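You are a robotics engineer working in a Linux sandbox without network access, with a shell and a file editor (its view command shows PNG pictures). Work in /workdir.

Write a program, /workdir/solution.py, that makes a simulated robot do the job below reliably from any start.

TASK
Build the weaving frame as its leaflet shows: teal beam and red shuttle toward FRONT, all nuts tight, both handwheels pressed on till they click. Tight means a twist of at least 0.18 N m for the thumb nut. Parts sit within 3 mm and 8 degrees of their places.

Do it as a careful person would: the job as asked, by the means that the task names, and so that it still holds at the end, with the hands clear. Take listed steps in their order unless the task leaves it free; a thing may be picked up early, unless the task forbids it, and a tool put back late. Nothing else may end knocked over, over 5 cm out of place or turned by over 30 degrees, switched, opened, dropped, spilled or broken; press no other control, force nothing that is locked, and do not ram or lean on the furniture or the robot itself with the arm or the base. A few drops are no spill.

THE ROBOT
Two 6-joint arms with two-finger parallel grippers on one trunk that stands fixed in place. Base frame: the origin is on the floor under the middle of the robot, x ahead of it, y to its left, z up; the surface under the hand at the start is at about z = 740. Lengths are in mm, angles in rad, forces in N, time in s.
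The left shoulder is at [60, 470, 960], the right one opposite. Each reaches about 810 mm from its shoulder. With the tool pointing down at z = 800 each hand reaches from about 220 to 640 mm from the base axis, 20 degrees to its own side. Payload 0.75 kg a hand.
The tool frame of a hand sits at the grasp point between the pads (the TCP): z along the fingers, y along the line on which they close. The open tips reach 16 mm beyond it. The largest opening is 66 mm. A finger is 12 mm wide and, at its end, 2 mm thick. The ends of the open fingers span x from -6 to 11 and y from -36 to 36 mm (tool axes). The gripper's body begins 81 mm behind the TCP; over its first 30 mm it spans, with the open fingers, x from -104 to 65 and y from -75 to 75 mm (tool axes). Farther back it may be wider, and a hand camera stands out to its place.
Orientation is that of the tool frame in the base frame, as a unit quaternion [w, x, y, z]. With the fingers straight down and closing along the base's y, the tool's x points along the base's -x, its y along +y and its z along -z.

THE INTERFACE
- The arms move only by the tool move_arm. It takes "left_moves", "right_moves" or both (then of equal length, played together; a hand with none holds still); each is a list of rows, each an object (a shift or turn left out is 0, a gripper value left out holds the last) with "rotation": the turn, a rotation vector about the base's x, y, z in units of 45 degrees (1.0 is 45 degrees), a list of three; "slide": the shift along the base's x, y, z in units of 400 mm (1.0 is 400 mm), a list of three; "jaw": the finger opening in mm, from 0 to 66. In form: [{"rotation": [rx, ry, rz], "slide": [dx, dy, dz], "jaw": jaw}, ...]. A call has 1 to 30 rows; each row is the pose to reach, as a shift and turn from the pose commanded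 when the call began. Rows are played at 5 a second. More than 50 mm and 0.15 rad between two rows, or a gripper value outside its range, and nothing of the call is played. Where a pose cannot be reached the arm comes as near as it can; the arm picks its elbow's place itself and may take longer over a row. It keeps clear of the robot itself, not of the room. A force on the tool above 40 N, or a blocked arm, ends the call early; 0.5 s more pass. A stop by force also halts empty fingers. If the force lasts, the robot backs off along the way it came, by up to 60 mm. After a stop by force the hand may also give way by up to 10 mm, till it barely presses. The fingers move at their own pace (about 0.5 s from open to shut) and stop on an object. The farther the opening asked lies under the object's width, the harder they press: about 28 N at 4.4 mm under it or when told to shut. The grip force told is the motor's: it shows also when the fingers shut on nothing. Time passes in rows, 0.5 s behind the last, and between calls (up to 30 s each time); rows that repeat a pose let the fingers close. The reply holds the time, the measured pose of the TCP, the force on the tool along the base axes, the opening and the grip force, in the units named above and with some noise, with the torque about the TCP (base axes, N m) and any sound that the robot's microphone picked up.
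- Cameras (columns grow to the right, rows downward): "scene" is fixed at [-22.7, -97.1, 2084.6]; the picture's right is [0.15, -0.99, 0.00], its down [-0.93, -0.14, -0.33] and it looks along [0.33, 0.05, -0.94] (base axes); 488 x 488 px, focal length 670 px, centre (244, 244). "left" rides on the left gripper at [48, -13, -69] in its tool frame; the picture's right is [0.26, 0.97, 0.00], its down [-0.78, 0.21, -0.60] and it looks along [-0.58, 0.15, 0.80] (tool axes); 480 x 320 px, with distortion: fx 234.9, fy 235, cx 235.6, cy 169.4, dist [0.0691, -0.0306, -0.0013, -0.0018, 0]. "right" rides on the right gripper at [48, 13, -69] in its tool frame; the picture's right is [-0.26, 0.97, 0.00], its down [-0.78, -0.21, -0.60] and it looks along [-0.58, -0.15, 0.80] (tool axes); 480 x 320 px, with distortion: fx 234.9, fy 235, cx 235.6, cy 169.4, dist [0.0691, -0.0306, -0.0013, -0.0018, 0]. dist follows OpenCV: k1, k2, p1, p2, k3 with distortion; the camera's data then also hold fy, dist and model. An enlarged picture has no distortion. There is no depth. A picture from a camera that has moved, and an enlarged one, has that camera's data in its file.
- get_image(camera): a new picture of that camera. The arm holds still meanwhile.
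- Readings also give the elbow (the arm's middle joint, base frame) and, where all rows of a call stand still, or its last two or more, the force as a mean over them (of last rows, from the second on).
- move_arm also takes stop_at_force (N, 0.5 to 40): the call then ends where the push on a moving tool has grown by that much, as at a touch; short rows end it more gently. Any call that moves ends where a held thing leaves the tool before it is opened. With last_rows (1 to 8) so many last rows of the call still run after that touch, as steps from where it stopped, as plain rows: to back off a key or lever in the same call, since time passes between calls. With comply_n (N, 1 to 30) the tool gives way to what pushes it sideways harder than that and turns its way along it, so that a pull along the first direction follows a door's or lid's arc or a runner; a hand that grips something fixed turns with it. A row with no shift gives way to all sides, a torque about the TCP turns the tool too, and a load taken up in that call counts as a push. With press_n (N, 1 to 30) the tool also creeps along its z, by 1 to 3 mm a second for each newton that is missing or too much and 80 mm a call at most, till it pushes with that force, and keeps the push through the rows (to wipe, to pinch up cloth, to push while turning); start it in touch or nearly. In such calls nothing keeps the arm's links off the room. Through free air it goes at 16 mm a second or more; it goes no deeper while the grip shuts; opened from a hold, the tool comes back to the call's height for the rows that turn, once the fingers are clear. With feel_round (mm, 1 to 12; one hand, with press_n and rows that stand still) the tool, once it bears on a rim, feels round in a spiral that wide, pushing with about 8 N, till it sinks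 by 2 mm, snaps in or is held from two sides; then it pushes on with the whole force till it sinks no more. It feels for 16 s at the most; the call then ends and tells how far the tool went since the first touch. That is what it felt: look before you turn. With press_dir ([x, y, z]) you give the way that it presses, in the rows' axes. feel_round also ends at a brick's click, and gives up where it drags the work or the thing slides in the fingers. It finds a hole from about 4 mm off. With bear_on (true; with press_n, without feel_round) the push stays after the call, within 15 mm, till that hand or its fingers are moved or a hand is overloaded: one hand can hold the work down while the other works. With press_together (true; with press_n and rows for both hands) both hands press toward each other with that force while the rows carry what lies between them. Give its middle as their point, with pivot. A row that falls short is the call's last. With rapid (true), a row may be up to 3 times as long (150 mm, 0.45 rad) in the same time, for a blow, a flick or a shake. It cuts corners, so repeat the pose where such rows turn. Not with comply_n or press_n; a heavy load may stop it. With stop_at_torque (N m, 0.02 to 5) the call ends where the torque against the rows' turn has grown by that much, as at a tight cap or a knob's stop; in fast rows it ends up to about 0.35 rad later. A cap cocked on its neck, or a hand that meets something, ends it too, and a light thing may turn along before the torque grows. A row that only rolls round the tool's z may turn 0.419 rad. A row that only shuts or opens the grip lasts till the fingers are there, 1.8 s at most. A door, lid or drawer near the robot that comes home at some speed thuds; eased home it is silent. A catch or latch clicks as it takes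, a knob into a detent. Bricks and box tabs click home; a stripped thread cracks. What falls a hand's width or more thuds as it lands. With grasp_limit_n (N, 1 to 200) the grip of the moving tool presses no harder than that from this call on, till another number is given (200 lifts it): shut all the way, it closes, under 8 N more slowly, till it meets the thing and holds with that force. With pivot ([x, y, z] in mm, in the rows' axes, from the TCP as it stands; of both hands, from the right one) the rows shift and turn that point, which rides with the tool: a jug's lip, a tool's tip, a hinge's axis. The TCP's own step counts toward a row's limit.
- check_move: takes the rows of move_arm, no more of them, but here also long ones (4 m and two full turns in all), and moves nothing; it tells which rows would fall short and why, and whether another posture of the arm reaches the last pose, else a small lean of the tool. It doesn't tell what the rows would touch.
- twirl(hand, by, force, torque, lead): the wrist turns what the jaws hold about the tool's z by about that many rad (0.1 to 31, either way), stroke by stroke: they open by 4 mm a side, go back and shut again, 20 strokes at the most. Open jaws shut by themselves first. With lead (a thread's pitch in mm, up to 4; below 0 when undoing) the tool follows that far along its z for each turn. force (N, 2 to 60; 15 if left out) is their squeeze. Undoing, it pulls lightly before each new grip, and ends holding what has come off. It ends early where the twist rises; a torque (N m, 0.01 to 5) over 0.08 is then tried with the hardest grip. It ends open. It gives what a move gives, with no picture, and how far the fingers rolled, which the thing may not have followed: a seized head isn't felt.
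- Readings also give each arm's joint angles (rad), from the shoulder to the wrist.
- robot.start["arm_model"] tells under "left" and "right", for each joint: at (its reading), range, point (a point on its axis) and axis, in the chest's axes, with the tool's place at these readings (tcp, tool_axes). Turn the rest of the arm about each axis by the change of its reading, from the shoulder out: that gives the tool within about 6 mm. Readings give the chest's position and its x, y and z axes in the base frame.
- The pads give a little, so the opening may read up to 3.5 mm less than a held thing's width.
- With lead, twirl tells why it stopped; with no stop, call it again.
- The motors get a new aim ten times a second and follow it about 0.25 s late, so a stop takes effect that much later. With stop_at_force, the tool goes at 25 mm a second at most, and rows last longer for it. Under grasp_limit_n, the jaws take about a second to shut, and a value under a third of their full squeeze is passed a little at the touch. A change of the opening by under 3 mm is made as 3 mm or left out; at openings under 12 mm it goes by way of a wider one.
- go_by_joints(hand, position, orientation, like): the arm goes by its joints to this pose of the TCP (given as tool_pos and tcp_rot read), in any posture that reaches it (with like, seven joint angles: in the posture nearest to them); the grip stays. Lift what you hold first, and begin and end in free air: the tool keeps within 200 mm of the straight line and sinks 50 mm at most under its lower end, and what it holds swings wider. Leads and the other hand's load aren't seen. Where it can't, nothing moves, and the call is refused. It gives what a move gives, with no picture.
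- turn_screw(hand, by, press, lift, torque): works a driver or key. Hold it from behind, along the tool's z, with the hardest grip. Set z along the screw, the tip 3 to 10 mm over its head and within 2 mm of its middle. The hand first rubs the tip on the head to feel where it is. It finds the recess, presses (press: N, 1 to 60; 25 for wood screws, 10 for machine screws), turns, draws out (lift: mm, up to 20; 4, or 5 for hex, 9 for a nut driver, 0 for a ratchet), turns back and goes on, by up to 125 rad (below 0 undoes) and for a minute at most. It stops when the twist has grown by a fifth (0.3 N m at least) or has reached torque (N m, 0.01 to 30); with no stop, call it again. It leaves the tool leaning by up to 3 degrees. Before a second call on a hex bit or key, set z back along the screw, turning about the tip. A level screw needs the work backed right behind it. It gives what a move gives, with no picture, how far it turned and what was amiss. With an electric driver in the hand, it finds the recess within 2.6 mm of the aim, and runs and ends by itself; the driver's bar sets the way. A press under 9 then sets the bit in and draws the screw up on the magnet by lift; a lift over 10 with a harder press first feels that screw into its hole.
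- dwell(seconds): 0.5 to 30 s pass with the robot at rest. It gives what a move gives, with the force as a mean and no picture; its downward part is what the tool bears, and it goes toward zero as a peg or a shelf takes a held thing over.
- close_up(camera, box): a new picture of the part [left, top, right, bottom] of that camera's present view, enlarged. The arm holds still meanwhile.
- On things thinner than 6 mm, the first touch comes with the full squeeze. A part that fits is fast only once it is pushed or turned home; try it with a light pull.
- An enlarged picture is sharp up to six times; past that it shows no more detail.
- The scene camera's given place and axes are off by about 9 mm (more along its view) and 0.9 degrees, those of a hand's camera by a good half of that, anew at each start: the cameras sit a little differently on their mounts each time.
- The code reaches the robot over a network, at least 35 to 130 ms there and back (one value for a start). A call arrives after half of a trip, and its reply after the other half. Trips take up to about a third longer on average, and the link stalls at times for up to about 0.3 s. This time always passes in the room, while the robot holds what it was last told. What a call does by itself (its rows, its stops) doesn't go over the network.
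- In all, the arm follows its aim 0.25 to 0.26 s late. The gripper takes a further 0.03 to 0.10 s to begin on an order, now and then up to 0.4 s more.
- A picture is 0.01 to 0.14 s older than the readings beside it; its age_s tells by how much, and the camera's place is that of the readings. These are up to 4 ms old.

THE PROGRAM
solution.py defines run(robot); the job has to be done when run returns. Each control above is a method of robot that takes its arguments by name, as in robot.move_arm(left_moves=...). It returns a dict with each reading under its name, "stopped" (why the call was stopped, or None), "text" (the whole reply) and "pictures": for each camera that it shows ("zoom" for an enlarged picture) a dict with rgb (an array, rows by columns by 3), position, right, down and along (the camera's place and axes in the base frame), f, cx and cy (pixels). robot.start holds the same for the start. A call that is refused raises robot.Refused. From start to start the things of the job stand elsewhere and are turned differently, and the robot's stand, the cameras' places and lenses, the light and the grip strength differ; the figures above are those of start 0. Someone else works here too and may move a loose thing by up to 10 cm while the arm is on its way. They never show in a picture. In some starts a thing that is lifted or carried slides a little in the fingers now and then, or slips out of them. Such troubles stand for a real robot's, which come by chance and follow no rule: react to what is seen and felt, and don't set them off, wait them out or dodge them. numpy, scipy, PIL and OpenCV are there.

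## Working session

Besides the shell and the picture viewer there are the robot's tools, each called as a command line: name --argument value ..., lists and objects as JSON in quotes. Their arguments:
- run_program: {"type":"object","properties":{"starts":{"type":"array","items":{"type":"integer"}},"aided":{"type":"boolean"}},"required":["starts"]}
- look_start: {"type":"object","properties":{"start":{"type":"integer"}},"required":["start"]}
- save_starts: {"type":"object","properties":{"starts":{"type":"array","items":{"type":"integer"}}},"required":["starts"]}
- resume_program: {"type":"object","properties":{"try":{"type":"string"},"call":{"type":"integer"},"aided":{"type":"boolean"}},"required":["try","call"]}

Start 0 reads:
clock: 0.0
left_tool_pos: [387.7, 152.7, 961.0]
left_tcp_rot: [-0.008, 0.002, 1.0, 0.007]
left_ft_force: [0.4, -0.1, 0.9]
left_wrist_torque: [0.02, -0.04, 0.02]
left_width: 66.1
left_finger_force: 0.2
left_joint angles: [0.768, 0.377, 0.0, 1.384, 0.002, 1.403, 0.763]
left_elbow: [178.9, 355.0, 1217.1]
right_tool_pos: [372.1, -188.9, 999.3]
right_tcp_rot: [-0.008, -0.001, 1.0, -0.007]
right_ft_force: [-0.4, 1.1, -0.2]
right_wrist_torque: [-0.01, 0.01, 0.03]
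right_width: 66.1
right_finger_force: 0.1
right_joint angles: [0.733, 0.232, 0.0, 1.47, 0.0, 1.461, 0.73]
right_elbow: [154.1, -385.0, 1238.0]
chest position: [0.1, 0.1, 960.1]
chest axes: [[1.0, -0.0002, 0.0], [0.0002, 1.0, 0.0], [0.0, 0.0, 1.0]]
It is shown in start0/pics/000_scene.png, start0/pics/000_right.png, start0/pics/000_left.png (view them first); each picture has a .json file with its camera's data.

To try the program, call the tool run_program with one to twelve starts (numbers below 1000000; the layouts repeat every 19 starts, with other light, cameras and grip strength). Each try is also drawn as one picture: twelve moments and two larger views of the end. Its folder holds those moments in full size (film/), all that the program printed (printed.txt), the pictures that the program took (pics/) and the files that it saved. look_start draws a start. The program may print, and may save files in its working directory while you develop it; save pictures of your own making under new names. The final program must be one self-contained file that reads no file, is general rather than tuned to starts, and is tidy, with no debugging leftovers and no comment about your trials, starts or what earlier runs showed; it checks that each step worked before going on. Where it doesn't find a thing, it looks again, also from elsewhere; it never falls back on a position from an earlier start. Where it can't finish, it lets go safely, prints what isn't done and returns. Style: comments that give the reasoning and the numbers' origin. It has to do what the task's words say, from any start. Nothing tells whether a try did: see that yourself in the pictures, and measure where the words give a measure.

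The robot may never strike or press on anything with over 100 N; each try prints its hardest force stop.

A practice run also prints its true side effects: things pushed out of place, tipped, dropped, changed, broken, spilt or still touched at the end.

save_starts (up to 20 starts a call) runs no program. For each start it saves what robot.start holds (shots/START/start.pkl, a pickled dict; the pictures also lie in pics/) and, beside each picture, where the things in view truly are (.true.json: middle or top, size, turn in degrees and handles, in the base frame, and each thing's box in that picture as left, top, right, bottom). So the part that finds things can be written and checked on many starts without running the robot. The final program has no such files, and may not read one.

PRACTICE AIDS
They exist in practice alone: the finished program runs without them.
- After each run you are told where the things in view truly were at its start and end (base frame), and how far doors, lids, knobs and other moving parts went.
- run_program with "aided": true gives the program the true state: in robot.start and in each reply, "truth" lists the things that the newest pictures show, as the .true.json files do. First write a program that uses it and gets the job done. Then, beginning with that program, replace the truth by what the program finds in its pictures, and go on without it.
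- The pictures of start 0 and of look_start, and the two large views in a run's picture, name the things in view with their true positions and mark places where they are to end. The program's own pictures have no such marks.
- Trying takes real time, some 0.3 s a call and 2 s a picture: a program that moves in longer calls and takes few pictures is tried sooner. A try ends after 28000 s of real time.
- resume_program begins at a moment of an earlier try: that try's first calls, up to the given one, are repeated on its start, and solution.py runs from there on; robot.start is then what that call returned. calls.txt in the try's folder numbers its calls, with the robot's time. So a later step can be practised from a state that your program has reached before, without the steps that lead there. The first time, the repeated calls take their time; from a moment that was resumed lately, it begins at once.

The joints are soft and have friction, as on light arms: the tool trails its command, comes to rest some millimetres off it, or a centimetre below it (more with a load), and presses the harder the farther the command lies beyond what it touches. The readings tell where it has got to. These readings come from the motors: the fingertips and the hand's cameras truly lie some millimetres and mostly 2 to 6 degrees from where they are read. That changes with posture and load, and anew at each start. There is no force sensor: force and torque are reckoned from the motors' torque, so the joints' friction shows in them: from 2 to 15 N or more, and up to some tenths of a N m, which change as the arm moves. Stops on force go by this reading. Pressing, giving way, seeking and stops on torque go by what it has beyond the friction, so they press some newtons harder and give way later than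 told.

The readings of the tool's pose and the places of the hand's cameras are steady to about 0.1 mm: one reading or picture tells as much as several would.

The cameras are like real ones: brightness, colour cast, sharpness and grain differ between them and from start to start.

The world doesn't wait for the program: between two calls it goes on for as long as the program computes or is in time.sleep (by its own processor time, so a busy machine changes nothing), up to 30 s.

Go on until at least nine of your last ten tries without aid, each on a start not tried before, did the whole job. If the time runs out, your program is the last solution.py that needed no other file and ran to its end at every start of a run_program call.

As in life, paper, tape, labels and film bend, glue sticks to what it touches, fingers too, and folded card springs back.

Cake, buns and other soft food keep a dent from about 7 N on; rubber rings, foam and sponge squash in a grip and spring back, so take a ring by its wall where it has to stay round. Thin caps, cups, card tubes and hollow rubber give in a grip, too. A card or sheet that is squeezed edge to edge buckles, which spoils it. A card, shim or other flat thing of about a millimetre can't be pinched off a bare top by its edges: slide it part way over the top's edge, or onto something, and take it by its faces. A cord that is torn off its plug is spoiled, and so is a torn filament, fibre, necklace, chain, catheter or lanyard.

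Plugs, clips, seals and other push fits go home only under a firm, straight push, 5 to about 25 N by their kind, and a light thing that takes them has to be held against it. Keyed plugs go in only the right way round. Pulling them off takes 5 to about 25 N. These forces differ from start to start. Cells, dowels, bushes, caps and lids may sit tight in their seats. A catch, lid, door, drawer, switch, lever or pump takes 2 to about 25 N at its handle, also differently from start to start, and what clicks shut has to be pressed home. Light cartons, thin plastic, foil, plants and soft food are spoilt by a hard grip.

```bash
cd /workdir; ls -laR . | head -50; cat start0/pics/*.json; nproc; free -g; python3 -c "import cv2, scipy, numpy; print(cv2.__version__, scipy.__version__, numpy.__version__)"
```

```text
.:
total 16
drwxr-xr-x  4 agent agent 4096 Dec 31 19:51 .
drwxr-xr-x 22 root  root  4096 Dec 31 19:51 ..
drwxr-xr-x  2 agent agent 4096 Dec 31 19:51 pics
drwxr-xr-x  3 agent agent 4096 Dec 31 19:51 start0

./pics:
total 8
drwxr-xr-x 2 agent agent 4096 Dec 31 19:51 .
drwxr-xr-x 4 agent agent 4096 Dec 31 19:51 ..

./start0:
total 12
drwxr-xr-x 3 agent agent 4096 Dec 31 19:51 .
drwxr-xr-x 4 agent agent 4096 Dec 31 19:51 ..
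drwxr-xr-x 2 agent agent 4096 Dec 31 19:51 pics

./start0/pics:
total 808
drwxr-xr-x 2 agent agent   4096 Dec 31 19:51 .
drwxr-xr-x 3 agent agent   4096 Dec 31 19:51 ..
-rw-r--r-- 1 agent agent    274 Jan  1  1970 000_left.json
-rw-r--r-- 1 agent agent 229286 Jan  1  1970 000_left.png
-rw-r--r-- 1 agent agent    274 Jan  1  1970 000_right.json
-rw-r--r-- 1 agent agent 228066 Jan  1  1970 000_right.png
-rw-r--r-- 1 agent agent    195 Jan  1  1970 000_scene.json
-rw-r--r-- 1 agent agent 347778 Jan  1  1970 000_scene.png
{"position": [341.4, 138.7, 1030.9], "right": [-0.2517, 0.9676, 0.018], "down": [0.7857, 0.1934, 0.5876], "along": [0.5652, 0.162, -0.8089], "f": 234.9, "cx": 235.6, "cy": 169.4, "fy": 235.0, "dist": [0.0691, -0.0306, -0.0013, -0.0018, 0], "model": "radial", "age_s": 0.029}{"position": [324.9, -174.8, 1069.4], "right": [0.254, 0.967, -0.0164], "down": [0.785, -0.1963, 0.5876], "along": [0.565, -0.1621, -0.809], "f": 234.9, "cx": 235.6, "cy": 169.4, "fy": 235.0, "dist": [0.0691, -0.0306, -0.0013, -0.0018, 0], "model": "radial", "age_s": 0.038}{"position": [-22.7, -97.1, 2084.6], "right": [0.1495, -0.9888, 0.0], "down": [-0.9321, -0.141, -0.3336], "along": [0.3298, 0.0499, -0.9427], "f": 670.4, "cx": 244.0, "cy": 244.0, "age_s": 0.045}2
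               total        used        free      shared  buff/cache   available
Mem:               3           0           3           0           0           3
Swap:              0           0           0
4.12.0 1.16.1 2.3.5
```

View /workdir/start0/pics/000_scene.png

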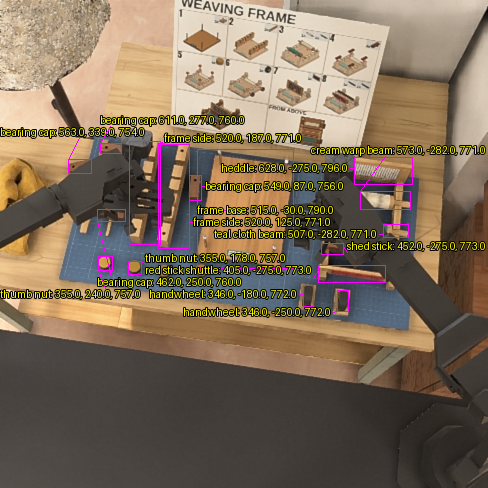

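View /workdir/start0/pics/000_right.png

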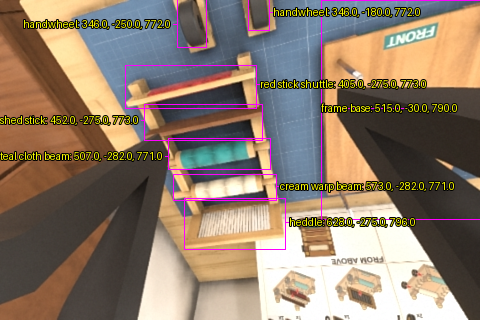

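View /workdir/start0/pics/000_left.png

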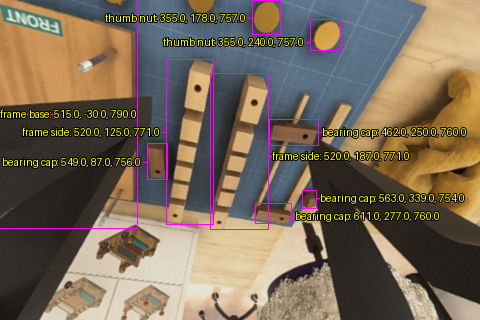

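save_starts --starts '[0,1,2,3,4,5,6,7,8,9,10,11,12,13,14,15,16,17,18]'

```text
shots/0: start.pkl, pics/000_scene.true.json, pics/000_right.true.json, pics/000_left.true.json
shots/1: start.pkl, pics/000_scene.true.json, pics/000_right.true.json, pics/000_left.true.json
shots/2: start.pkl, pics/000_scene.true.json, pics/000_right.true.json, pics/000_left.true.json
shots/3: start.pkl, pics/000_scene.true.json, pics/000_right.true.json, pics/000_left.true.json
shots/4: start.pkl, pics/000_scene.true.json, pics/000_right.true.json, pics/000_left.true.json
shots/5: start.pkl, pics/000_scene.true.json, pics/000_right.true.json, pics/000_left.true.json
shots/6: start.pkl, pics/000_scene.true.json, pics/000_right.true.json, pics/000_left.true.json
shots/7: start.pkl, pics/000_scene.true.json, pics/000_right.true.json, pics/000_left.true.json
shots/8: start.pkl, pics/000_scene.true.json, pics/000_right.true.json, pics/000_left.true.json
shots/9: start.pkl, pics/000_scene.true.json, pics/000_right.true.json, pics/000_left.true.json
shots/10: start.pkl, pics/000_scene.true.json, pics/000_right.true.json, pics/000_left.true.json
shots/11: start.pkl, pics/000_scene.true.json, pics/000_right.true.json, pics/000_left.true.json
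shots/12: start.pkl, pics/000_scene.true.json, pics/000_right.true.json, pics/000_left.true.json
shots/13: start.pkl, pics/000_scene.true.json, pics/000_right.true.json, pics/000_left.true.json
shots/14: start.pkl, pics/000_scene.true.json, pics/000_right.true.json, pics/000_left.true.json
shots/15: start.pkl, pics/000_scene.true.json, pics/000_right.true.json, pics/000_left.true.json
shots/16: start.pkl, pics/000_scene.true.json, pics/000_right.true.json, pics/000_left.true.json
shots/17: start.pkl, pics/000_scene.true.json, pics/000_right.true.json, pics/000_left.true.json
shots/18: start.pkl, pics/000_scene.true.json, pics/000_right.true.json, pics/000_left.true.json
```

```bash
cd /workdir; cat shots/0/pics/000_scene.true.json; echo; python3 -c "
import pickle
d=pickle.load(open('shots/0/start.pkl','rb'))
for k,v in d.items():
    if k=='pictures':
        for c,p in v.items(): print(c,{a:(b if a!='rgb' else b.shape) for a,b in p.items()})
    else: print(k,':',v)
"; pip list 2>/dev/null; which gcc g++ cc clang
```

```text
{"time_s": 0.0, "things": [{"name": "frame base", "centre": [515.0, -30.0, 790.0], "size": [172.0, 230.0, 82.0], "yaw": -90.0, "tilt": 0, "foot_top_z": [749.0, 831.0], "box": [197, 149, 293, 268]}, {"name": "frame side", "centre": [520.0, 125.0, 771.0], "size": [20.0, 220.0, 45.0], "yaw": -91.0, "tilt": 0, "foot_top_z": [749.0, 794.0], "box": [158, 144, 189, 248]}, {"name": "frame side", "centre": [520.0, 187.0, 771.0], "size": [20.0, 220.0, 45.0], "yaw": -89.0, "tilt": 0, "foot_top_z": [749.0, 794.0], "box": [129, 141, 160, 244]}, {"name": "teal cloth beam", "centre": [507.0, -282.0, 771.0], "size": [27.0, 27.0, 175.0], "yaw": 0.0, "tilt": 90, "foot_top_z": [757.0, 785.0], "box": [383, 224, 408, 237]}, {"name": "cream warp beam", "centre": [573.0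, -282.0, 771.0], "size": [27.0, 27.0, 175.0], "yaw": 0.0, "tilt": 90, "foot_top_z": [757.0, 785.0], "box": [360, 191, 410, 209]}, {"name": "bearing cap", "centre": [462.0, 250.0, 760.0], "size": [20.0, 56.0, 18.0], "yaw": 6.0, "tilt": 0, "foot_top_z": [751.0, 769.0], "box": [97, 209, 125, 221]}, {"name": "bearing cap", "centre": [563.0, 339.0, 754.0], "size": [20.0, 56.0, 18.0], "yaw": 9.0, "tilt": 23, "foot_top_z": [734.0, 773.0], "box": [68, 159, 91, 173]}, {"name": "bearing cap", "centre": [549.0, 87.0, 756.0], "size": [20.0, 56.0, 18.0], "yaw": -85.0, "tilt": 9, "foot_top_z": [743.0, 770.0], "box": [189, 175, 201, 200]}, {"name": "bearing cap", "centre": [611.0, 277.0, 760.0], "size": [20.0, 56.0, 18.0], "yaw": 0.0, "tilt": 0, "foot_top_z": [751.0, 769.0], "box": [100, 143, 121, 153]}, {"name": "heddle", "centre": [628.0, -275.0, 796.0], "size": [160.0, 8.0, 84.0], "yaw": -90.0, "tilt": 0, "foot_top_z": [754.0, 838.0], "box": [354, 157, 412, 184]}, {"name": "shed stick", "centre": [452.0, -275.0, 773.0], "size": [160.0, 6.0, 32.0], "yaw": -90.0, "tilt": 0, "foot_top_z": [757.0, 789.0], "box": [321, 243, 343, 254]}, {"name": "red stick shuttle", "centre": [405.0, -275.0, 773.0], "size": [160.0, 11.0, 32.0], "yaw": -90.0, "tilt": 0, "foot_top_z": [757.0, 789.0], "box": [318, 265, 385, 282]}, {"name": "handwheel", "centre": [346.0, -180.0, 772.0], "size": [39.0, 39.0, 16.0], "yaw": -161.0, "tilt": 90, "foot_top_z": [753.0, 792.0], "box": [303, 285, 313, 306]}, {"name": "handwheel", "centre": [346.0, -250.0, 772.0], "size": [39.0, 39.0, 16.0], "yaw": -161.0, "tilt": 90, "foot_top_z": [753.0, 792.0], "box": [337, 290, 348, 311]}, {"name": "thumb nut", "centre": [355.0, 240.0, 757.0], "size": [26.0, 26.0, 17.0], "yaw": -90.0, "tilt": 0, "foot_top_z": [749.0, 766.0], "box":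 [98, 256, 112, 270]}, {"name": "thumb nut", "centre": [355.0, 178.0, 757.0], "size": [26.0, 26.0, 17.0], "yaw": -90.0, "tilt": 0, "foot_top_z": [749.0, 766.0], "box": [128, 261, 141, 274]}]}
stopped : None
text : clock: 0.0
left_tool_pos: [387.7, 152.7, 961.0]
left_tcp_rot: [-0.008, 0.002, 1.0, 0.007]
left_ft_force: [0.4, -0.1, 0.9]
left_wrist_torque: [0.02, -0.04, 0.02]
left_width: 66.1
left_finger_force: 0.2
left_joint angles: [0.768, 0.377, 0.0, 1.384, 0.002, 1.403, 0.763]
left_elbow: [178.9, 355.0, 1217.1]
right_tool_pos: [372.1, -188.9, 999.3]
right_tcp_rot: [-0.008, -0.001, 1.0, -0.007]
right_ft_force: [-0.4, 1.1, -0.2]
right_wrist_torque: [-0.01, 0.01, 0.03]
right_width: 66.1
right_finger_force: 0.1
right_joint angles: [0.733, 0.232, 0.0, 1.47, 0.0, 1.461, 0.73]
right_elbow: [154.1, -385.0, 1238.0]
chest position: [0.1, 0.1, 960.1]
chest axes: [[1.0, -0.0002, 0.0], [0.0002, 1.0, 0.0], [0.0, 0.0, 1.0]]
clock : 0.0
left_tool_pos : [387.7, 152.7, 961.0]
left_tcp_rot : [-0.008, 0.002, 1.0, 0.007]
left_ft_force : [0.4, -0.1, 0.9]
left_wrist_torque : [0.02, -0.04, 0.02]
left_width : 66.1
left_finger_force : 0.2
left_joint angles : [0.768, 0.377, 0.0, 1.384, 0.002, 1.403, 0.763]
left_elbow : [178.9, 355.0, 1217.1]
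right_tool_pos : [372.1, -188.9, 999.3]
right_tcp_rot : [-0.008, -0.001, 1.0, -0.007]
right_ft_force : [-0.4, 1.1, -0.2]
right_wrist_torque : [-0.01, 0.01, 0.03]
right_width : 66.1
right_finger_force : 0.1
right_joint angles : [0.733, 0.232, 0.0, 1.47, 0.0, 1.461, 0.73]
right_elbow : [154.1, -385.0, 1238.0]
chest position : [0.1, 0.1, 960.1]
chest axes : [[1.0, -0.0002, 0.0], [0.0002, 1.0, 0.0], [0.0, 0.0, 1.0]]
scene {'position': array([ -22.7,  -97.1, 2084.6]), 'right': array([ 0.1495, -0.9888,  0.    ]), 'down': array([-0.9321, -0.141 , -0.3336]), 'along': array([ 0.3298,  0.0499, -0.9427]), 'f': 670.4, 'cx': 244.0, 'cy': 244.0, 'age_s': 0.045, 'rgb': (488, 488, 3)}
right {'position': array([ 324.9, -174.8, 1069.4]), 'right': array([ 0.254 ,  0.967 , -0.0164]), 'down': array([ 0.785 , -0.1963,  0.5876]), 'along': array([ 0.565 , -0.1621, -0.809 ]), 'f': 234.9, 'cx': 235.6, 'cy': 169.4, 'fy': 235.0, 'dist': array([ 0.0691, -0.0306, -0.0013, -0.0018,  0.    ]), 'model': 'radial', 'age_s': 0.038, 'rgb': (320, 480, 3)}
left {'position': array([ 341.4,  138.7, 1030.9]), 'right': array([-0.2517,  0.9676,  0.018 ]), 'down': array([0.7857, 0.1934, 0.5876]), 'along': array([ 0.5652,  0.162 , -0.8089]), 'f': 234.9, 'cx': 235.6, 'cy': 169.4, 'fy': 235.0, 'dist': array([ 0.0691, -0.0306, -0.0013, -0.0018,  0.    ]), 'model': 'radial', 'age_s': 0.029, 'rgb': (320, 480, 3)}
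arm_model : {'left': {'at': [0.76864, 0.37647, 0.0, 1.38317, 0.00157, 1.40359, 0.76323], 'range': [[-3.05433, 3.05433], [-1.81514, 1.22173], [0.0, 0.0], [0.03491, 3.10669], [-3.05433, 3.05433], [-1.8326, 2.19911], [-3.05433, 3.05433]], 'point': [[60.0, 470.0, -48.0], [60.0, 470.0, 0.0], [60.0, 470.0, 0.0], [179.1, 354.8, 257.1], [320.3, 218.3, 219.6], [390.9, 150.0, 200.8], [389.1, 151.4, 96.1]], 'axis': [[0.0, 0.0, -1.0], [0.6952, 0.7188, 0.0], [0.0, 0.0, 0.0], [0.6952, 0.7188, 0.0], [-0.706, 0.6828, 0.1877], [0.695, 0.719, -0.0016], [0.0167, -0.0139, 0.9998]], 'slides': [False, False, False, False, False, False, False], 'tcp': [387.6, 152.8, 1.1], 'tool_axes': [[-0.9999, 0.0043, 0.016], [0.0045, 0.9999, 0.0139], [-0.0159, 0.0139, -0.9998]]}, 'right': {'at': [0.73304, 0.23213, 0.0, 1.46974, 0.0007, 1.46119, 0.73007], 'range': [[-3.05433, 3.05433], [-1.81514, 1.22173], [0.0, 0.0], [0.03491, 3.10669], [-3.05433, 3.05433], [-1.8326, 2.19911], [-3.05433, 3.05433]], 'point': [[60.0, -470.0, -48.1], [60.0, -470.0, 0.0], [60.0, -470.0, 0.0], [154.4, -385.0, 278.3], [301.7, -252.4, 252.1], [375.4, -186.0, 239.0], [373.7, -187.5, 134.3]], 'axis': [[0.0, 0.0, 1.0], [-0.6691, 0.7432, 0.0], [0.0, 0.0, 0.0], [-0.6691, 0.7432, 0.0], [0.7368, 0.6633, -0.1307], [-0.669, 0.7433, 0.0008], [-0.0164, -0.0137, -0.9998]], 'slides': [False, False, False, False, False, False, False], 'tcp': [372.2, -188.8, 39.3], 'tool_axes': [[-0.9999, -0.0019, 0.0157], [-0.0021, 0.9999, -0.0137], [-0.0156, -0.0137, -0.9998]]}}which: no gcc in (/usr/local/sbin:/usr/local/bin:/usr/sbin:/usr/bin:/sbin:/bin)
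which: no g++ in (/usr/local/sbin:/usr/local/bin:/usr/sbin:/usr/bin:/sbin:/bin)
which: no cc in (/usr/local/sbin:/usr/local/bin:/usr/sbin:/usr/bin:/sbin:/bin)
which: no clang in (/usr/local/sbin:/usr/local/bin:/usr/sbin:/usr/bin:/sbin:/bin)
```

```bash
cd /workdir; python3 -c "
from PIL import Image
ims=[Image.open(f'shots/{i}/pics/000_scene.png').crop((0,0,488,400)) for i in range(19)]
for k in range(2):
    W=Image.new('RGB',(488*4,400*3))
    for j,im in enumerate(ims[k*12:k*12+12]): W.paste(im,((j%4)*488,(j//4)*400))
    W.save(f'pics/ov{k}.png')
"
```

```text
(no output)
```

View /workdir/pics/ov0.png

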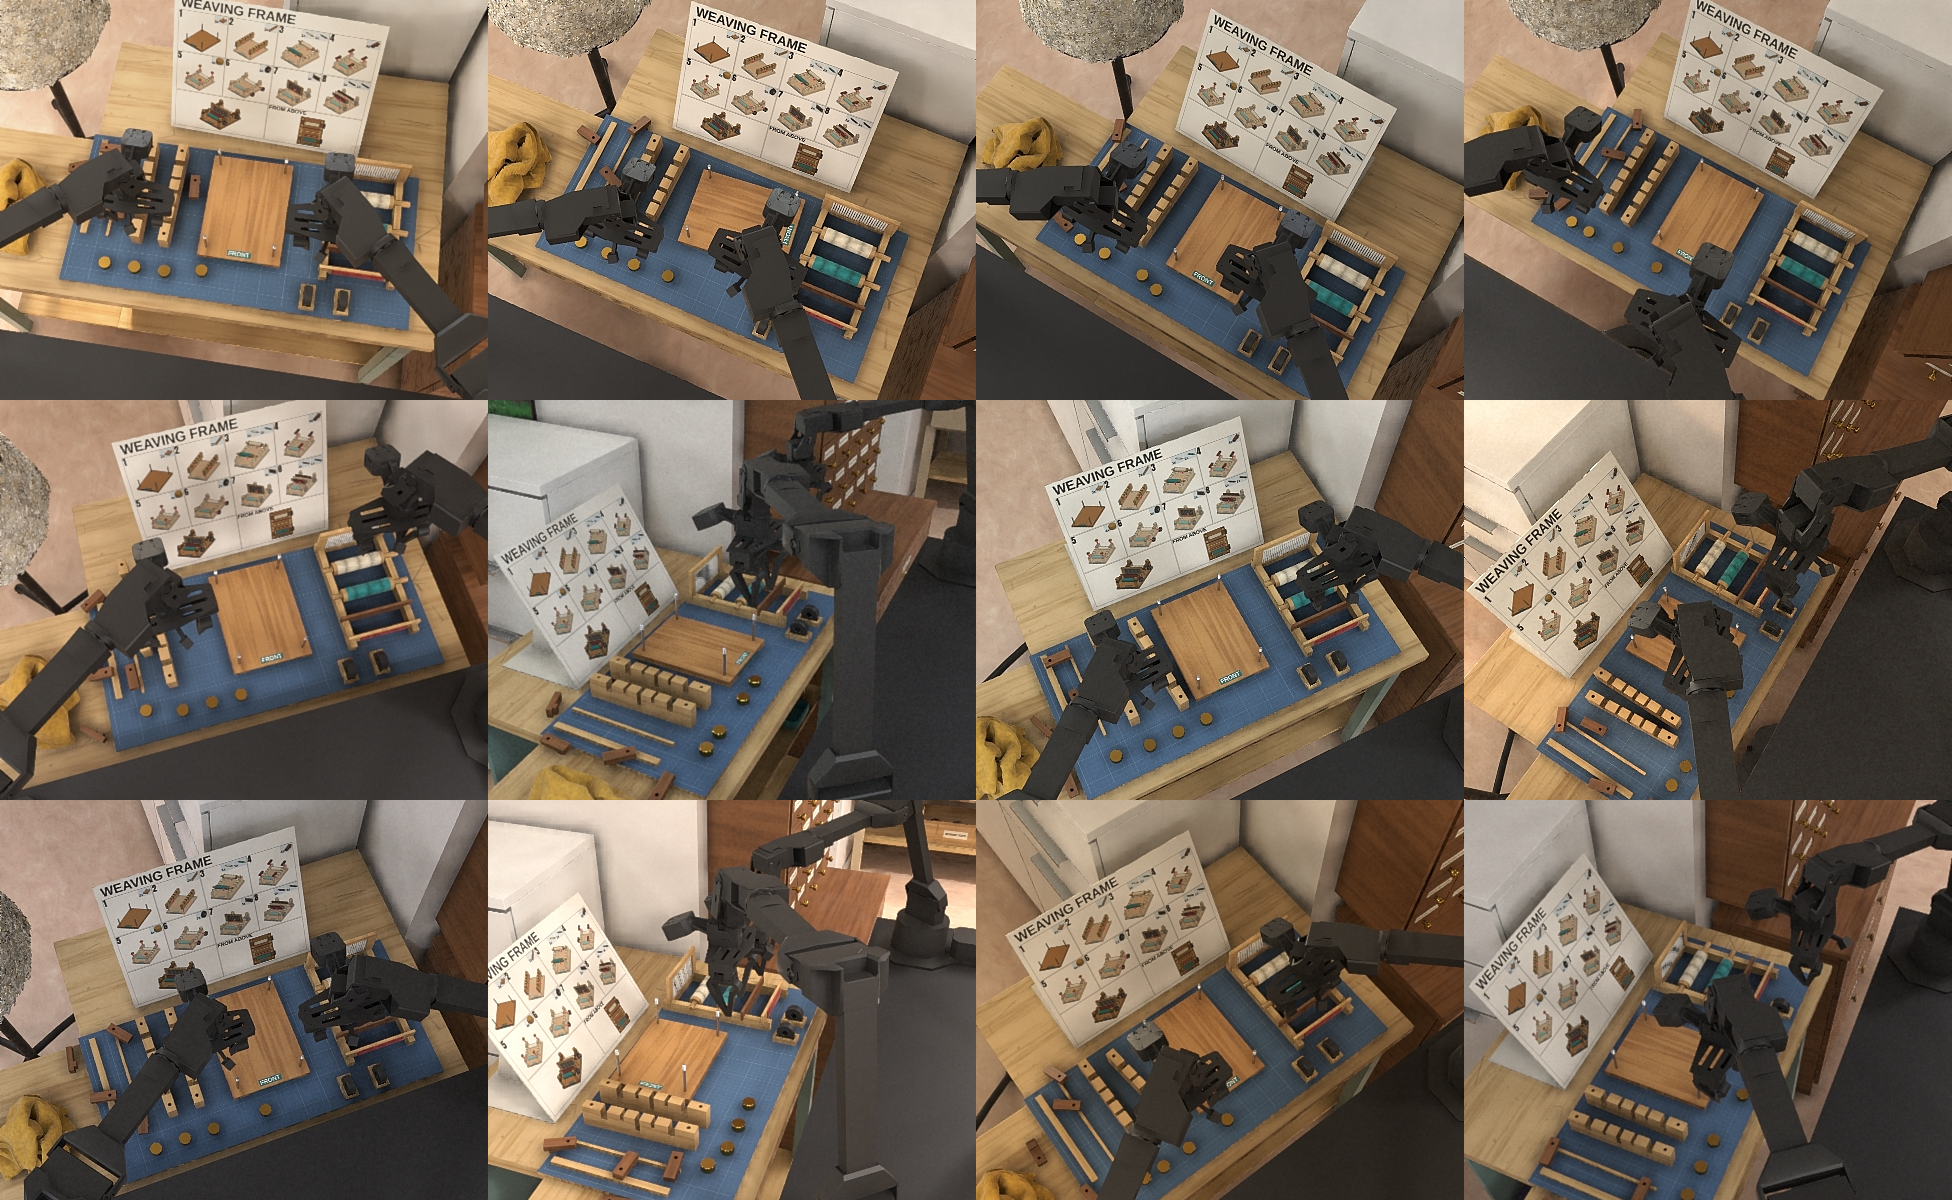

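```bash
cd /workdir; python3 -c "
import json
for i in range(19):
    d={}
    for c in ['scene','left','right']:
        for t in json.load(open(f'shots/{i}/pics/000_{c}.true.json'))['things']:
            d[(t['name'],tuple(t['centre']))]=t
    print('---',i)
    print('; '.join(f\"{k[0].split()[-1]} {[int(x) for x in k[1]]} y{int(t['yaw'])} t{t['tilt']}\" for k,t in sorted(d.items())))
"; python3 -c "
import pkgutil; print([m.name for m in pkgutil.iter_modules() if 'site-packages' in str(m.module_finder)])"
```

```text
--- 0
cap [462, 250, 760] y6 t0; cap [549, 87, 756] y-85 t9; cap [563, 339, 754] y9 t23; cap [611, 277, 760] y0 t0; beam [573, -282, 771] y0 t90; base [515, -30, 790] y-90 t0; side [520, 125, 771] y-91 t0; side [520, 187, 771] y-89 t0; handwheel [346, -250, 772] y-161 t90; handwheel [346, -180, 772] y-161 t90; heddle [628, -275, 796] y-90 t0; shuttle [405, -275, 773] y-90 t0; stick [452, -275, 773] y-90 t0; beam [507, -282, 771] y0 t90; nut [355, 178, 757] y-90 t0; nut [355, 240, 757] y-90 t0
--- 1
cap [380, 290, 754] y29 t23; cap [510, 196, 760] y-24 t5; cap [585, 289, 751] y166 t6; cap [648, 196, 755] y75 t18; beam [573, -332, 771] y0 t90; base [534, -102, 790] y5 t0; side [520, 75, 771] y-91 t0; side [520, 137, 771] y-89 t0; handwheel [346, -300, 772] y-161 t90; handwheel [346, -230, 772] y-161 t90; heddle [628, -325, 796] y-90 t0; shuttle [405, -325, 773] y-90 t0; stick [452, -325, 773] y-90 t0; beam [507, -332, 771] y0 t90; nut [355, 128, 757] y-90 t0; nut [355, 190, 757] y-90 t0
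--- 2
cap [321, 301, 756] y165 t9; cap [361, 225, 756] y-96 t9; cap [460, 250, 760] y-23 t0; cap [566, 316, 759] y114 t5; beam [523, -282, 771] y0 t90; base [465, -30, 790] y-90 t0; side [470, 125, 771] y-91 t0; side [470, 187, 771] y-89 t0; handwheel [296, -250, 772] y-161 t90; handwheel [296, -180, 772] y-161 t90; heddle [578, -275, 796] y-90 t0; shuttle [355, -275, 773] y-90 t0; stick [402, -275, 773] y-90 t0; beam [457, -282, 771] y0 t90; nut [305, 178, 757] y-90 t0; nut [305, 240, 757] y-90 t0
--- 3
cap [378, 342, 751] y-151 t5; cap [391, 282, 756] y-104 t9; cap [544, 244, 760] y17 t5; cap [651, 244, 752] y120 t8; beam [573, -282, 771] y0 t90; base [515, -30, 790] y-90 t0; side [520, 125, 771] y-91 t0; side [520, 187, 771] y-89 t0; handwheel [346, -250, 772] y-161 t90; handwheel [346, -180, 772] y-161 t90; heddle [628, -275, 796] y-90 t0; shuttle [405, -275, 773] y-90 t0; stick [452, -275, 773] y-90 t0; beam [507, -282, 771] y0 t90; nut [354, 193, 757] y-90 t0; nut [355, 240, 757] y-90 t0
--- 4
cap [260, 315, 750] y141 t90; cap [351, 215, 756] y-88 t9; cap [376, 276, 754] y174 t18; cap [542, 263, 757] y25 t19; beam [473, -332, 771] y0 t90; base [415, -80, 790] y-90 t0; side [420, 137, 771] y-89 t0; side [500, 177, 771] y-87 t0; handwheel [246, -300, 772] y-161 t90; handwheel [246, -230, 772] y-161 t90; heddle [528, -325, 796] y-90 t0; shuttle [305, -325, 773] y-90 t0; stick [352, -325, 773] y-90 t0; beam [407, -332, 771] y0 t90; nut [255, 128, 757] y-90 t0; nut [274, 201, 757] y126 t0
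--- 5
cap [379, 399, 752] y-1 t19; cap [480, 372, 759] y132 t5; cap [604, 390, 750] y-94 t11; cap [676, 301, 750] y11 t90; beam [573, -232, 771] y0 t90; base [515, 20, 790] y-90 t0; side [520, 175, 771] y-91 t0; side [520, 237, 771] y-89 t0; handwheel [346, -200, 772] y-161 t90; handwheel [346, -130, 772] y-161 t90; heddle [628, -225, 796] y-90 t0; shuttle [405, -225, 773] y-90 t0; stick [452, -225, 773] y-90 t0; beam [507, -232, 771] y0 t90; nut [355, 240, 757] y-135 t0; nut [355, 290, 757] y-90 t0
--- 6
cap [358, 299, 747] y88 t9; cap [490, 306, 750] y115 t90; cap [504, 223, 756] y-86 t9; cap [611, 227, 760] y0 t0; beam [573, -332, 771] y0 t90; base [515, -80, 790] y-90 t0; side [505, 43, 771] y-85 t0; side [520, 137, 771] y-89 t0; handwheel [346, -300, 772] y-161 t90; handwheel [346, -230, 772] y-161 t90; heddle [628, -325, 796] y-90 t0; shuttle [405, -325, 773] y-90 t0; stick [452, -325, 773] y-90 t0; beam [507, -332, 771] y0 t90; nut [355, 128, 757] y-90 t0; nut [364, 197, 757] y-124 t0
--- 7
cap [304, 348, 756] y74 t9; cap [426, 366, 759] y104 t5; cap [518, 275, 756] y96 t9; cap [587, 300, 760] y32 t7; beam [523, -232, 771] y0 t90; base [453, 2, 790] y92 t0; side [453, 220, 771] y93 t0; side [470, 175, 771] y-91 t0; handwheel [296, -200, 772] y-161 t90; handwheel [296, -130, 772] y-161 t90; heddle [578, -225, 796] y-90 t0; shuttle [355, -225, 773] y-90 t0; stick [402, -225, 773] y-90 t0; beam [457, -232, 771] y0 t90; nut [301, 243, 757] y119 t0; nut [305, 290, 757] y-90 t0
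--- 8
cap [320, 298, 760] y-103 t0; cap [397, 361, 760] y168 t5; cap [505, 404, 750] y76 t90; cap [523, 290, 759] y-51 t5; beam [473, -232, 771] y0 t90; base [415, 20, 790] y-90 t0; side [420, 175, 771] y-91 t0; side [420, 237, 771] y-89 t0; handwheel [246, -200, 772] y-161 t90; handwheel [246, -130, 772] y-161 t90; heddle [528, -225, 796] y-90 t0; shuttle [305, -225, 773] y-90 t0; stick [352, -225, 773] y-90 t0; beam [407, -232, 771] y0 t90; nut [255, 228, 757] y-90 t0; nut [255, 290, 757] y-90 t0
--- 9
cap [379, 313, 760] y-175 t6; cap [438, 409, 747] y-89 t9; cap [458, 337, 760] y-4 t0; cap [590, 328, 759] y114 t4; beam [518, -222, 771] y0 t90; base [500, 31, 790] y180 t0; side [470, 185, 771] y-92 t0; side [471, 247, 771] y-90 t0; handwheel [291, -188, 772] y-162 t90; handwheel [292, -118, 772] y-162 t90; heddle [573, -217, 796] y-91 t0; shuttle [350, -214, 773] y-91 t0; stick [397, -214, 773] y-91 t0; beam [452, -221, 771] y0 t90; nut [306, 240, 757] y-91 t0; nut [325, 290, 757] y90 t0
--- 10
cap [340, 273, 756] y-81 t9; cap [487, 315, 749] y-94 t180; cap [528, 212, 759] y138 t4; cap [601, 196, 755] y106 t18; beam [523, -332, 771] y0 t90; base [465, -80, 790] y-90 t0; side [454, 68, 771] y97 t0; side [470, 137, 771] y-89 t0; handwheel [296, -300, 772] y-161 t90; handwheel [296, -230, 772] y-161 t90; heddle [578, -325, 796] y-90 t0; shuttle [355, -325, 773] y-90 t0; stick [402, -325, 773] y-90 t0; beam [457, -332, 771] y0 t90; nut [305, 128, 757] y-90 t0; nut [309, 171, 757] y-61 t0
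--- 11
cap [352, 298, 756] y-8 t9; cap [437, 269, 760] y-178 t0; cap [574, 360, 747] y66 t9; cap [637, 263, 759] y-175 t4; beam [573, -282, 771] y0 t90; base [515, -30, 790] y-90 t0; side [520, 125, 771] y-91 t0; side [520, 187, 771] y-89 t0; handwheel [346, -250, 772] y-161 t90; handwheel [346, -180, 772] y-161 t90; heddle [628, -275, 796] y-90 t0; shuttle [405, -275, 773] y-90 t0; stick [452, -275, 773] y-90 t0; beam [507, -282, 771] y0 t90; nut [355, 178, 757] y-90 t0; nut [355, 240, 757] y-90 t0
--- 12
cap [361, 351, 759] y171 t24; cap [473, 320, 756] y-104 t9; cap [494, 406, 750] y-82 t90; cap [581, 352, 760] y156 t0; beam [523, -232, 771] y0 t90; base [465, 20, 790] y-90 t0; side [470, 175, 771] y-91 t0; side [470, 237, 771] y-89 t0; handwheel [296, -200, 772] y-161 t90; handwheel [296, -130, 772] y-161 t90; heddle [578, -225, 796] y-90 t0; shuttle [355, -225, 773] y-90 t0; stick [402, -225, 773] y-90 t0; beam [457, -232, 771] y0 t90; nut [305, 228, 757] y-90 t0; nut [306, 309, 757] y-116 t0
--- 13
cap [385, 186, 756] y-120 t9; cap [452, 246, 747] y81 t9; cap [466, 163, 759] y109 t5; cap [639, 186, 758] y-64 t24; beam [573, -382, 771] y0 t90; base [515, -130, 790] y-90 t0; side [498, 12, 771] y-96 t0; side [520, 87, 771] y-89 t0; handwheel [346, -350, 772] y-161 t90; handwheel [346, -280, 772] y-161 t90; heddle [628, -375, 796] y-90 t0; shuttle [405, -375, 773] y-90 t0; stick [452, -375, 773] y-90 t0; beam [507, -382, 771] y0 t90; nut [355, 78, 757] y-90 t0; nut [355, 140, 757] y-90 t0
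--- 14
cap [345, 380, 752] y-159 t9; cap [417, 401, 747] y90 t9; cap [543, 399, 747] y-109 t9; cap [610, 310, 751] y170 t8; beam [523, -232, 771] y0 t90; base [465, 20, 790] y-90 t0; side [470, 175, 771] y-91 t0; side [470, 237, 771] y-89 t0; handwheel [296, -200, 772] y-161 t90; handwheel [296, -130, 772] y-161 t90; heddle [578, -225, 796] y-90 t0; shuttle [355, -225, 773] y-90 t0; stick [402, -225, 773] y-90 t0; beam [457, -232, 771] y0 t90; nut [305, 228, 757] y-90 t0; nut [305, 290, 757] y-90 t0
--- 15
cap [347, 399, 756] y120 t9; cap [498, 439, 751] y-103 t8; cap [608, 454, 747] y-87 t9; cap [611, 377, 760] y0 t0; beam [573, -182, 771] y0 t90; base [515, 70, 790] y-90 t0; side [520, 225, 771] y-91 t0; side [520, 287, 771] y-89 t0; handwheel [346, -150, 772] y-161 t90; handwheel [346, -80, 772] y-161 t90; heddle [628, -175, 796] y-90 t0; shuttle [405, -175, 773] y-90 t0; stick [452, -175, 773] y-90 t0; beam [507, -182, 771] y0 t90; nut [355, 278, 757] y-90 t0; nut [355, 340, 757] y-90 t0
--- 16
cap [399, 408, 750] y82 t90; cap [523, 313, 759] y97 t9; cap [556, 391, 747] y-89 t9; cap [607, 316, 754] y-106 t23; beam [523, -232, 771] y0 t90; base [465, 20, 790] y-90 t0; side [470, 175, 771] y-91 t0; side [470, 237, 771] y-89 t0; handwheel [296, -200, 772] y-161 t90; handwheel [296, -130, 772] y-161 t90; heddle [578, -225, 796] y-90 t0; shuttle [355, -225, 773] y-90 t0; stick [402, -225, 773] y-90 t0; beam [457, -232, 771] y0 t90; nut [305, 228, 757] y-90 t0; nut [305, 290, 757] y-90 t0
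--- 17
cap [351, 309, 750] y99 t90; cap [435, 208, 760] y-144 t5; cap [454, 290, 751] y155 t6; cap [573, 267, 749] y17 t180; beam [473, -332, 771] y0 t90; base [415, -80, 790] y-90 t0; side [420, 75, 771] y-91 t0; side [420, 137, 771] y-89 t0; handwheel [246, -300, 772] y-161 t90; handwheel [246, -230, 772] y-161 t90; heddle [528, -325, 796] y-90 t0; shuttle [305, -325, 773] y-90 t0; stick [352, -325, 773] y-90 t0; beam [407, -332, 771] y0 t90; nut [255, 128, 757] y-90 t0; nut [255, 190, 757] y-90 t0
--- 18
cap [266, 244, 751] y-142 t5; cap [343, 173, 760] y-175 t0; cap [385, 226, 754] y171 t18; cap [511, 177, 760] y0 t0; beam [473, -382, 771] y0 t90; base [415, -130, 790] y-90 t0; side [420, 25, 771] y-91 t0; side [420, 87, 771] y-89 t0; handwheel [246, -350, 772] y-161 t90; handwheel [246, -280, 772] y-161 t90; heddle [528, -375, 796] y-90 t0; shuttle [305, -375, 773] y-90 t0; stick [352, -375, 773] y-90 t0; beam [407, -382, 771] y0 t90; nut [255, 78, 757] y-90 t0; nut [271, 121, 757] y-159 t0
['OpenGL', 'PIL', 'absl', 'etils', 'fsspec', 'glfw', 'importlib_resources', 'mujoco', 'numpy', 'scipy', 'typing_extensions', 'zipp']
```

```bash
cd /workdir; cat > solution.py <<'EOF'
import numpy as np
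from PIL import Image
def run(robot):
    def z(name, box, cam='scene'):
        r = robot.close_up(camera=cam, box=box)
        p = r['pictures']['zoom']
        print(name, {k:(v if k!='rgb' else v.shape) for k,v in p.items()})
        print(r['text'])
        return r
    # arms aside
    rows=[]
    for i in range(1,9):
        rows.append(i/8)
    r=robot.move_arm(left_moves=[{'slide':[-0.3*t,0.4*t,0.1*t]} for t in rows], right_moves=[{'slide':[-0.3*t,-0.4*t,0.05*t]} for t in rows])
    print(r['text']); print(r.keys(), r['pictures'].keys())
    z('a',[170,0,380,160])
    z('b',[175,10,275,100])
    z('c',[275,10,380,110])
    z('d',[175,85,275,150])
    z('e',[270,90,350,155])
    z('f',[55,130,205,290])
    z('g',[180,140,310,280])
    z('h',[290,150,430,325])
EOF
```

```text
(no output)
```

run_program --starts '[0]'

```text
start 0: the program ran to its end; ended at 3 s after 9 calls; force stops 0; side effects: none; picture: runs/002_start0/film.png
truly, at the start (base frame, mm): frame base middle [515.0, -30.0, 790.0], turned -90.0 degrees; frame side middle [520.0, 125.0, 771.0], turned -91.0 degrees; frame side middle [520.0, 187.0, 771.0], turned -89.0 degrees; teal cloth beam middle [507.0, -282.0, 771.0], turned 0.0 degrees; cream warp beam middle [573.0, -282.0, 771.0], turned 0.0 degrees; bearing cap middle [462.0, 250.0, 760.0], turned 6.0 degrees; bearing cap middle [563.0, 339.0, 754.0], turned 9.0 degrees; bearing cap middle [549.0, 87.0, 756.0], turned -85.0 degrees; bearing cap middle [611.0, 277.0, 760.0], turned 0.0 degrees; heddle middle [628.0, -275.0, 796.0], turned -90.0 degrees; shed stick middle [452.0, -275.0, 773.0], turned -90.0 degrees; red stick shuttle middle [405.0, -275.0, 773.0], turned -90.0 degrees; handwheel middle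 [346.0, -180.0, 772.0], turned -161.0 degrees; handwheel middle [346.0, -250.0, 772.0], turned -161.0 degrees; thumb nut middle [355.0, 240.0, 757.0], turned -90.0 degrees; thumb nut middle [355.0, 178.0, 757.0], turned -90.0 degrees
truly, at the end (base frame, mm): frame base middle [515.0, -30.0, 790.0], turned -90.0 degrees; frame side middle [520.0, 125.0, 771.0], turned -91.0 degrees; frame side middle [520.0, 187.0, 771.0], turned -89.0 degrees; teal cloth beam middle [507.0, -282.0, 771.0], turned 0.0 degrees; cream warp beam middle [573.0, -282.0, 771.0], turned 0.0 degrees; bearing cap middle [462.0, 250.0, 760.0], turned 6.0 degrees; bearing cap middle [563.0, 339.0, 754.0], turned 9.0 degrees; bearing cap middle [549.0, 87.0, 756.0], turned -85.0 degrees; bearing cap middle [611.0, 277.0, 760.0], turned 0.0 degrees; heddle middle [628.0, -275.0, 796.0], turned -90.0 degrees; shed stick middle [452.0, -275.0, 773.0], turned -90.0 degrees; red stick shuttle middle [405.0, -275.0, 773.0], turned -90.0 degrees; handwheel middle [346.0, -180.0, 772.0], turned -161.0 degrees; handwheel middle [346.0, -250.0, 772.0], turned -161.0 degrees; thumb nut middle [355.0, 240.0, 757.0], turned -90.0 degrees; thumb nut middle [355.0, 178.0, 757.0], turned -90.0 degrees
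hest position', 'chest axes', 'pictures']) dict_keys([])
a {'position': array([ -22.7,  -97.1, 2084.6]), 'right': array([ 0.1495, -0.9888,  0.    ]), 'down': array([-0.9321, -0.141 , -0.3336]), 'along': array([ 0.3298,  0.0499, -0.9427]), 'f': 1557.8, 'cx': 172.0, 'cy': 567.0, 'age_s': 0.038, 'rgb': (488, 488, 3)}
2.32 times; it has an f, cx and cy of its own
b {'position': array([ -22.7,  -97.1, 2084.6]), 'right': array([ 0.1495, -0.9888,  0.    ]), 'down': array([-0.9321, -0.141 , -0.3336]), 'along': array([ 0.3298,  0.0499, -0.9427]), 'f': 3271.5, 'cx': 336.7, 'cy': 1166.3, 'age_s': 0.025, 'rgb': (488, 488, 3)}
4.88 times; it has an f, cx and cy of its own
c {'position': array([ -22.7,  -97.1, 2084.6]), 'right': array([ 0.1495, -0.9888,  0.    ]), 'down': array([-0.9321, -0.141 , -0.3336]), 'along': array([ 0.3298,  0.0499, -0.9427]), 'f': 3115.7, 'cx': -144.1, 'cy': 1099.2, 'age_s': 0.031, 'rgb': (488, 488, 3)}
4.65 times; it has an f, cx and cy of its own
d {'position': array([ -22.7,  -97.1, 2084.6]), 'right': array([ 0.1495, -0.9888,  0.    ]), 'down': array([-0.9321, -0.141 , -0.3336]), 'along': array([ 0.3298,  0.0499, -0.9427]), 'f': 3271.5, 'cx': 336.7, 'cy': 861.3, 'age_s': 0.051, 'rgb': (488, 488, 3)}
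4.88 times; it has an f, cx and cy of its own
e {'position': array([ -22.7,  -97.1, 2084.6]), 'right': array([ 0.1495, -0.9888,  0.    ]), 'down': array([-0.9321, -0.141 , -0.3336]), 'along': array([ 0.3298,  0.0499, -0.9427]), 'f': 4089.3, 'cx': -158.6, 'cy': 985.1, 'age_s': 0.037, 'rgb': (488, 488, 3)}
6.10 times; it has an f, cx and cy of its own
f {'position': array([ -22.7,  -97.1, 2084.6]), 'right': array([ 0.1495, -0.9888,  0.    ]), 'down': array([-0.9321, -0.141 , -0.3336]), 'along': array([ 0.3298,  0.0499, -0.9427]), 'f': 2044.7, 'cx': 591.7, 'cy': 347.7, 'age_s': 0.02, 'rgb': (488, 488, 3)}
3.05 times; it has an f, cx and cy of its own
g {'position': array([ -22.7,  -97.1, 2084.6]), 'right': array([ 0.1495, -0.9888,  0.    ]), 'down': array([-0.9321, -0.141 , -0.3336]), 'along': array([ 0.3298,  0.0499, -0.9427]), 'f': 2336.8, 'cx': 240.5, 'cy': 362.5, 'age_s': 0.047, 'rgb': (488, 488, 3)}
3.49 times; it has an f, cx and cy of its own
h {'position': array([ -22.7,  -97.1, 2084.6]), 'right': array([ 0.1495, -0.9888,  0.    ]), 'down': array([-0.9321, -0.141 , -0.3336]), 'along': array([ 0.3298,  0.0499, -0.9427]), 'f': 1869.4, 'cx': -79.5, 'cy': 262.1, 'age_s': 0.023, 'rgb': (488, 488, 3)}
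2.79 times; it has an f, cx and cy of its own
```

```bash
cd /workdir; ls -R runs/002_start0 | head -60; cat runs/002_start0/printed.txt | head -30; cat runs/002_start0/calls.txt; cat > mont.py <<'EOF'
import sys
from PIL import Image, ImageDraw
def mont(files, out, cols=4, scale=1, label=True):
    ims=[Image.open(f).convert('RGB') for f in files]
    ims=[im.resize((int(im.width*scale),int(im.height*scale)),Image.BICUBIC) for im in ims]
    w=max(i.width for i in ims); h=max(i.height for i in ims)
    rows=(len(ims)+cols-1)//cols
    W=Image.new('RGB',(w*cols,h*rows))
    for j,im in enumerate(ims):
        if label:
            d=ImageDraw.Draw(im); d.rectangle((0,0,7*len(files[j].split('/')[-1]),12),fill=(0,0,0)); d.text((1,0),files[j].split('/')[-1],fill=(255,255,0))
        W.paste(im,((j%cols)*w,(j//cols)*h))
    W.save(out)
if __name__=='__main__':
    mont(sys.argv[4:],sys.argv[1],int(sys.argv[2]),float(sys.argv[3]))
EOF
python3 mont.py pics/a.png 2 2 $(ls runs/002_start0/pics/*.png | grep zoom | sed -n 2,5p); python3 mont.py pics/b.png 2 2 $(ls runs/002_start0/pics/*.png | grep zoom | sed -n '1p;6,8p')
```

```text
runs/002_start0:
calls.txt
film
film.png
pics
printed.txt
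solution.py

runs/002_start0/film:
00_0s.png
01_0s.png
02_0s.png
03_0s.png
04_0s.png
05_0s.png
06_3s.png
07_3s.png
08_3s.png
09_3s.png
10_3s.png
11_3s.png

runs/002_start0/pics:
000_left.json
000_left.png
000_right.json
000_right.png
000_scene.json
000_scene.png
002_zoom.json
002_zoom.png
003_zoom.json
003_zoom.png
004_zoom.json
004_zoom.png
005_zoom.json
005_zoom.png
006_zoom.json
006_zoom.png
007_zoom.json
007_zoom.png
008_zoom.json
008_zoom.png
009_zoom.json
009_zoom.png
clock: 2.2
left_tool_pos: [269.5, 309.8, 1006.6]
left_tcp_rot: [-0.004, 0.002, 1.0, 0.003]
left_ft_force: [1.7, -2.5, 0.9]
left_wrist_torque: [-0.06, -0.06, 0.07]
left_width: 66.1
left_finger_force: 0.0
left_joint angles: [0.653, -0.29, 0.0, 2.056, 0.0, 1.386, 0.648]
left_elbow: [37.0, 487.0, 1264.8]
right_tool_pos: [254.2, -345.8, 1023.8]
right_tcp_rot: [-0.005, -0.001, 1.0, -0.004]
right_ft_force: [1.8, 1.8, 1.0]
right_wrist_torque: [0.04, -0.03, -0.03]
right_width: 66.1
right_finger_force: 0.0
right_joint angles: [0.571, -0.408, 0.0, 2.098, 0.0, 1.466, 0.567]
right_elbow: [6.1, -505.1, 1259.0]
left joints allow a turn about the tool's z of: [3.665, -2.269]
right joints allow a turn about the tool's z of: [2.443, -3.491]
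chest position: [0.1, 0.1, 960.1]
chest axes: [[1.0, 0.0, 0.0], [0.0, 1.0, 0.0], [0.0, 0.0, 1.0]]
dict_keys(['stopped', 'text', 'clock', 'left_tool_pos', 'left_tcp_rot', 'left_ft_force', 'left_wrist_torque', 'left_width', 'left_finger_force', 'left_joint angles', 'left_elbow', 'right_tool_pos', 'right_tcp_rot', 'right_ft_force', 'right_wrist_torque', 'right_width', 'right_finger_force', 'right_joint angles', 'right_elbow', "left joints allow a turn about the tool's z of", "right joints allow a turn about the tool's z of", 'chest position', 'chest axes', 'pictures']) dict_keys([])
a {'position': array([ -22.7,  -97.1, 2084.6]), 'right': array([ 0.1495, -0.9888,  0.    ]), 'down': array([-0.9321, -0.141 , -0.3336]), 'along': array([ 0.3298,  0.0499, -0.9427]), 'f': 1557.8, 'cx': 172.0, 'cy': 567.0, 'age_s': 0.038, 'rgb': (488, 488, 3)}
2.32 times; it has an f, cx and cy of its own
b {'position': array([ -22.7,  -97.1, 2084.6]), 'right': array([ 0.1495, -0.9888,  0.    ]), 'down': array([-0.9321, -0.141 , -0.3336]), 'along': array([ 0.3298,  0.0499, -0.9427]), 'f': 3271.5, 'cx': 336.7, 'cy': 1166.3, 'age_s': 0.025, 'rgb': (488, 488, 3)}
4.88 times; it has an f, cx and cy of its own
c {'position': array([ -22.7,  -97.1, 2084.6]), 'right': array([ 0.1495, -0.9888,  0.    ]), 'down': array([-0.9321, -0.141 , -0.3336]), 'along': array([ 0.3298,  0.0499, -0.9427]), 'f': 3115.7, 'cx': -144.1, 'cy': 1099.2, 'age_s': 0.031, 'rgb': (488, 488, 3)}
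4.65 times; it has an f, cx and cy of its own
d {'position': array([ -22.7,  -97.1, 2084.6]), 'right': array([ 0.1495, -0.9888,  0.    ]), 'down': array([-0.9321, -0.141 , -0.3336]), 'along': array([ 0.3298,  0.0499, -0.9427]), 'f': 3271.5, 'cx': 336.7, 'cy': 861.3, 'age_s': 0.051, 'rgb': (488, 488, 3)}
4.88 times; it has an f, cx and cy of its own
1 2.2 s move_arm
2 2.3 s close_up
3 2.5 s close_up
4 2.6 s close_up
5 2.7 s close_up
6 2.8 s close_up
7 3.0 s close_up
8 3.1 s close_up
9 3.2 s close_up
```

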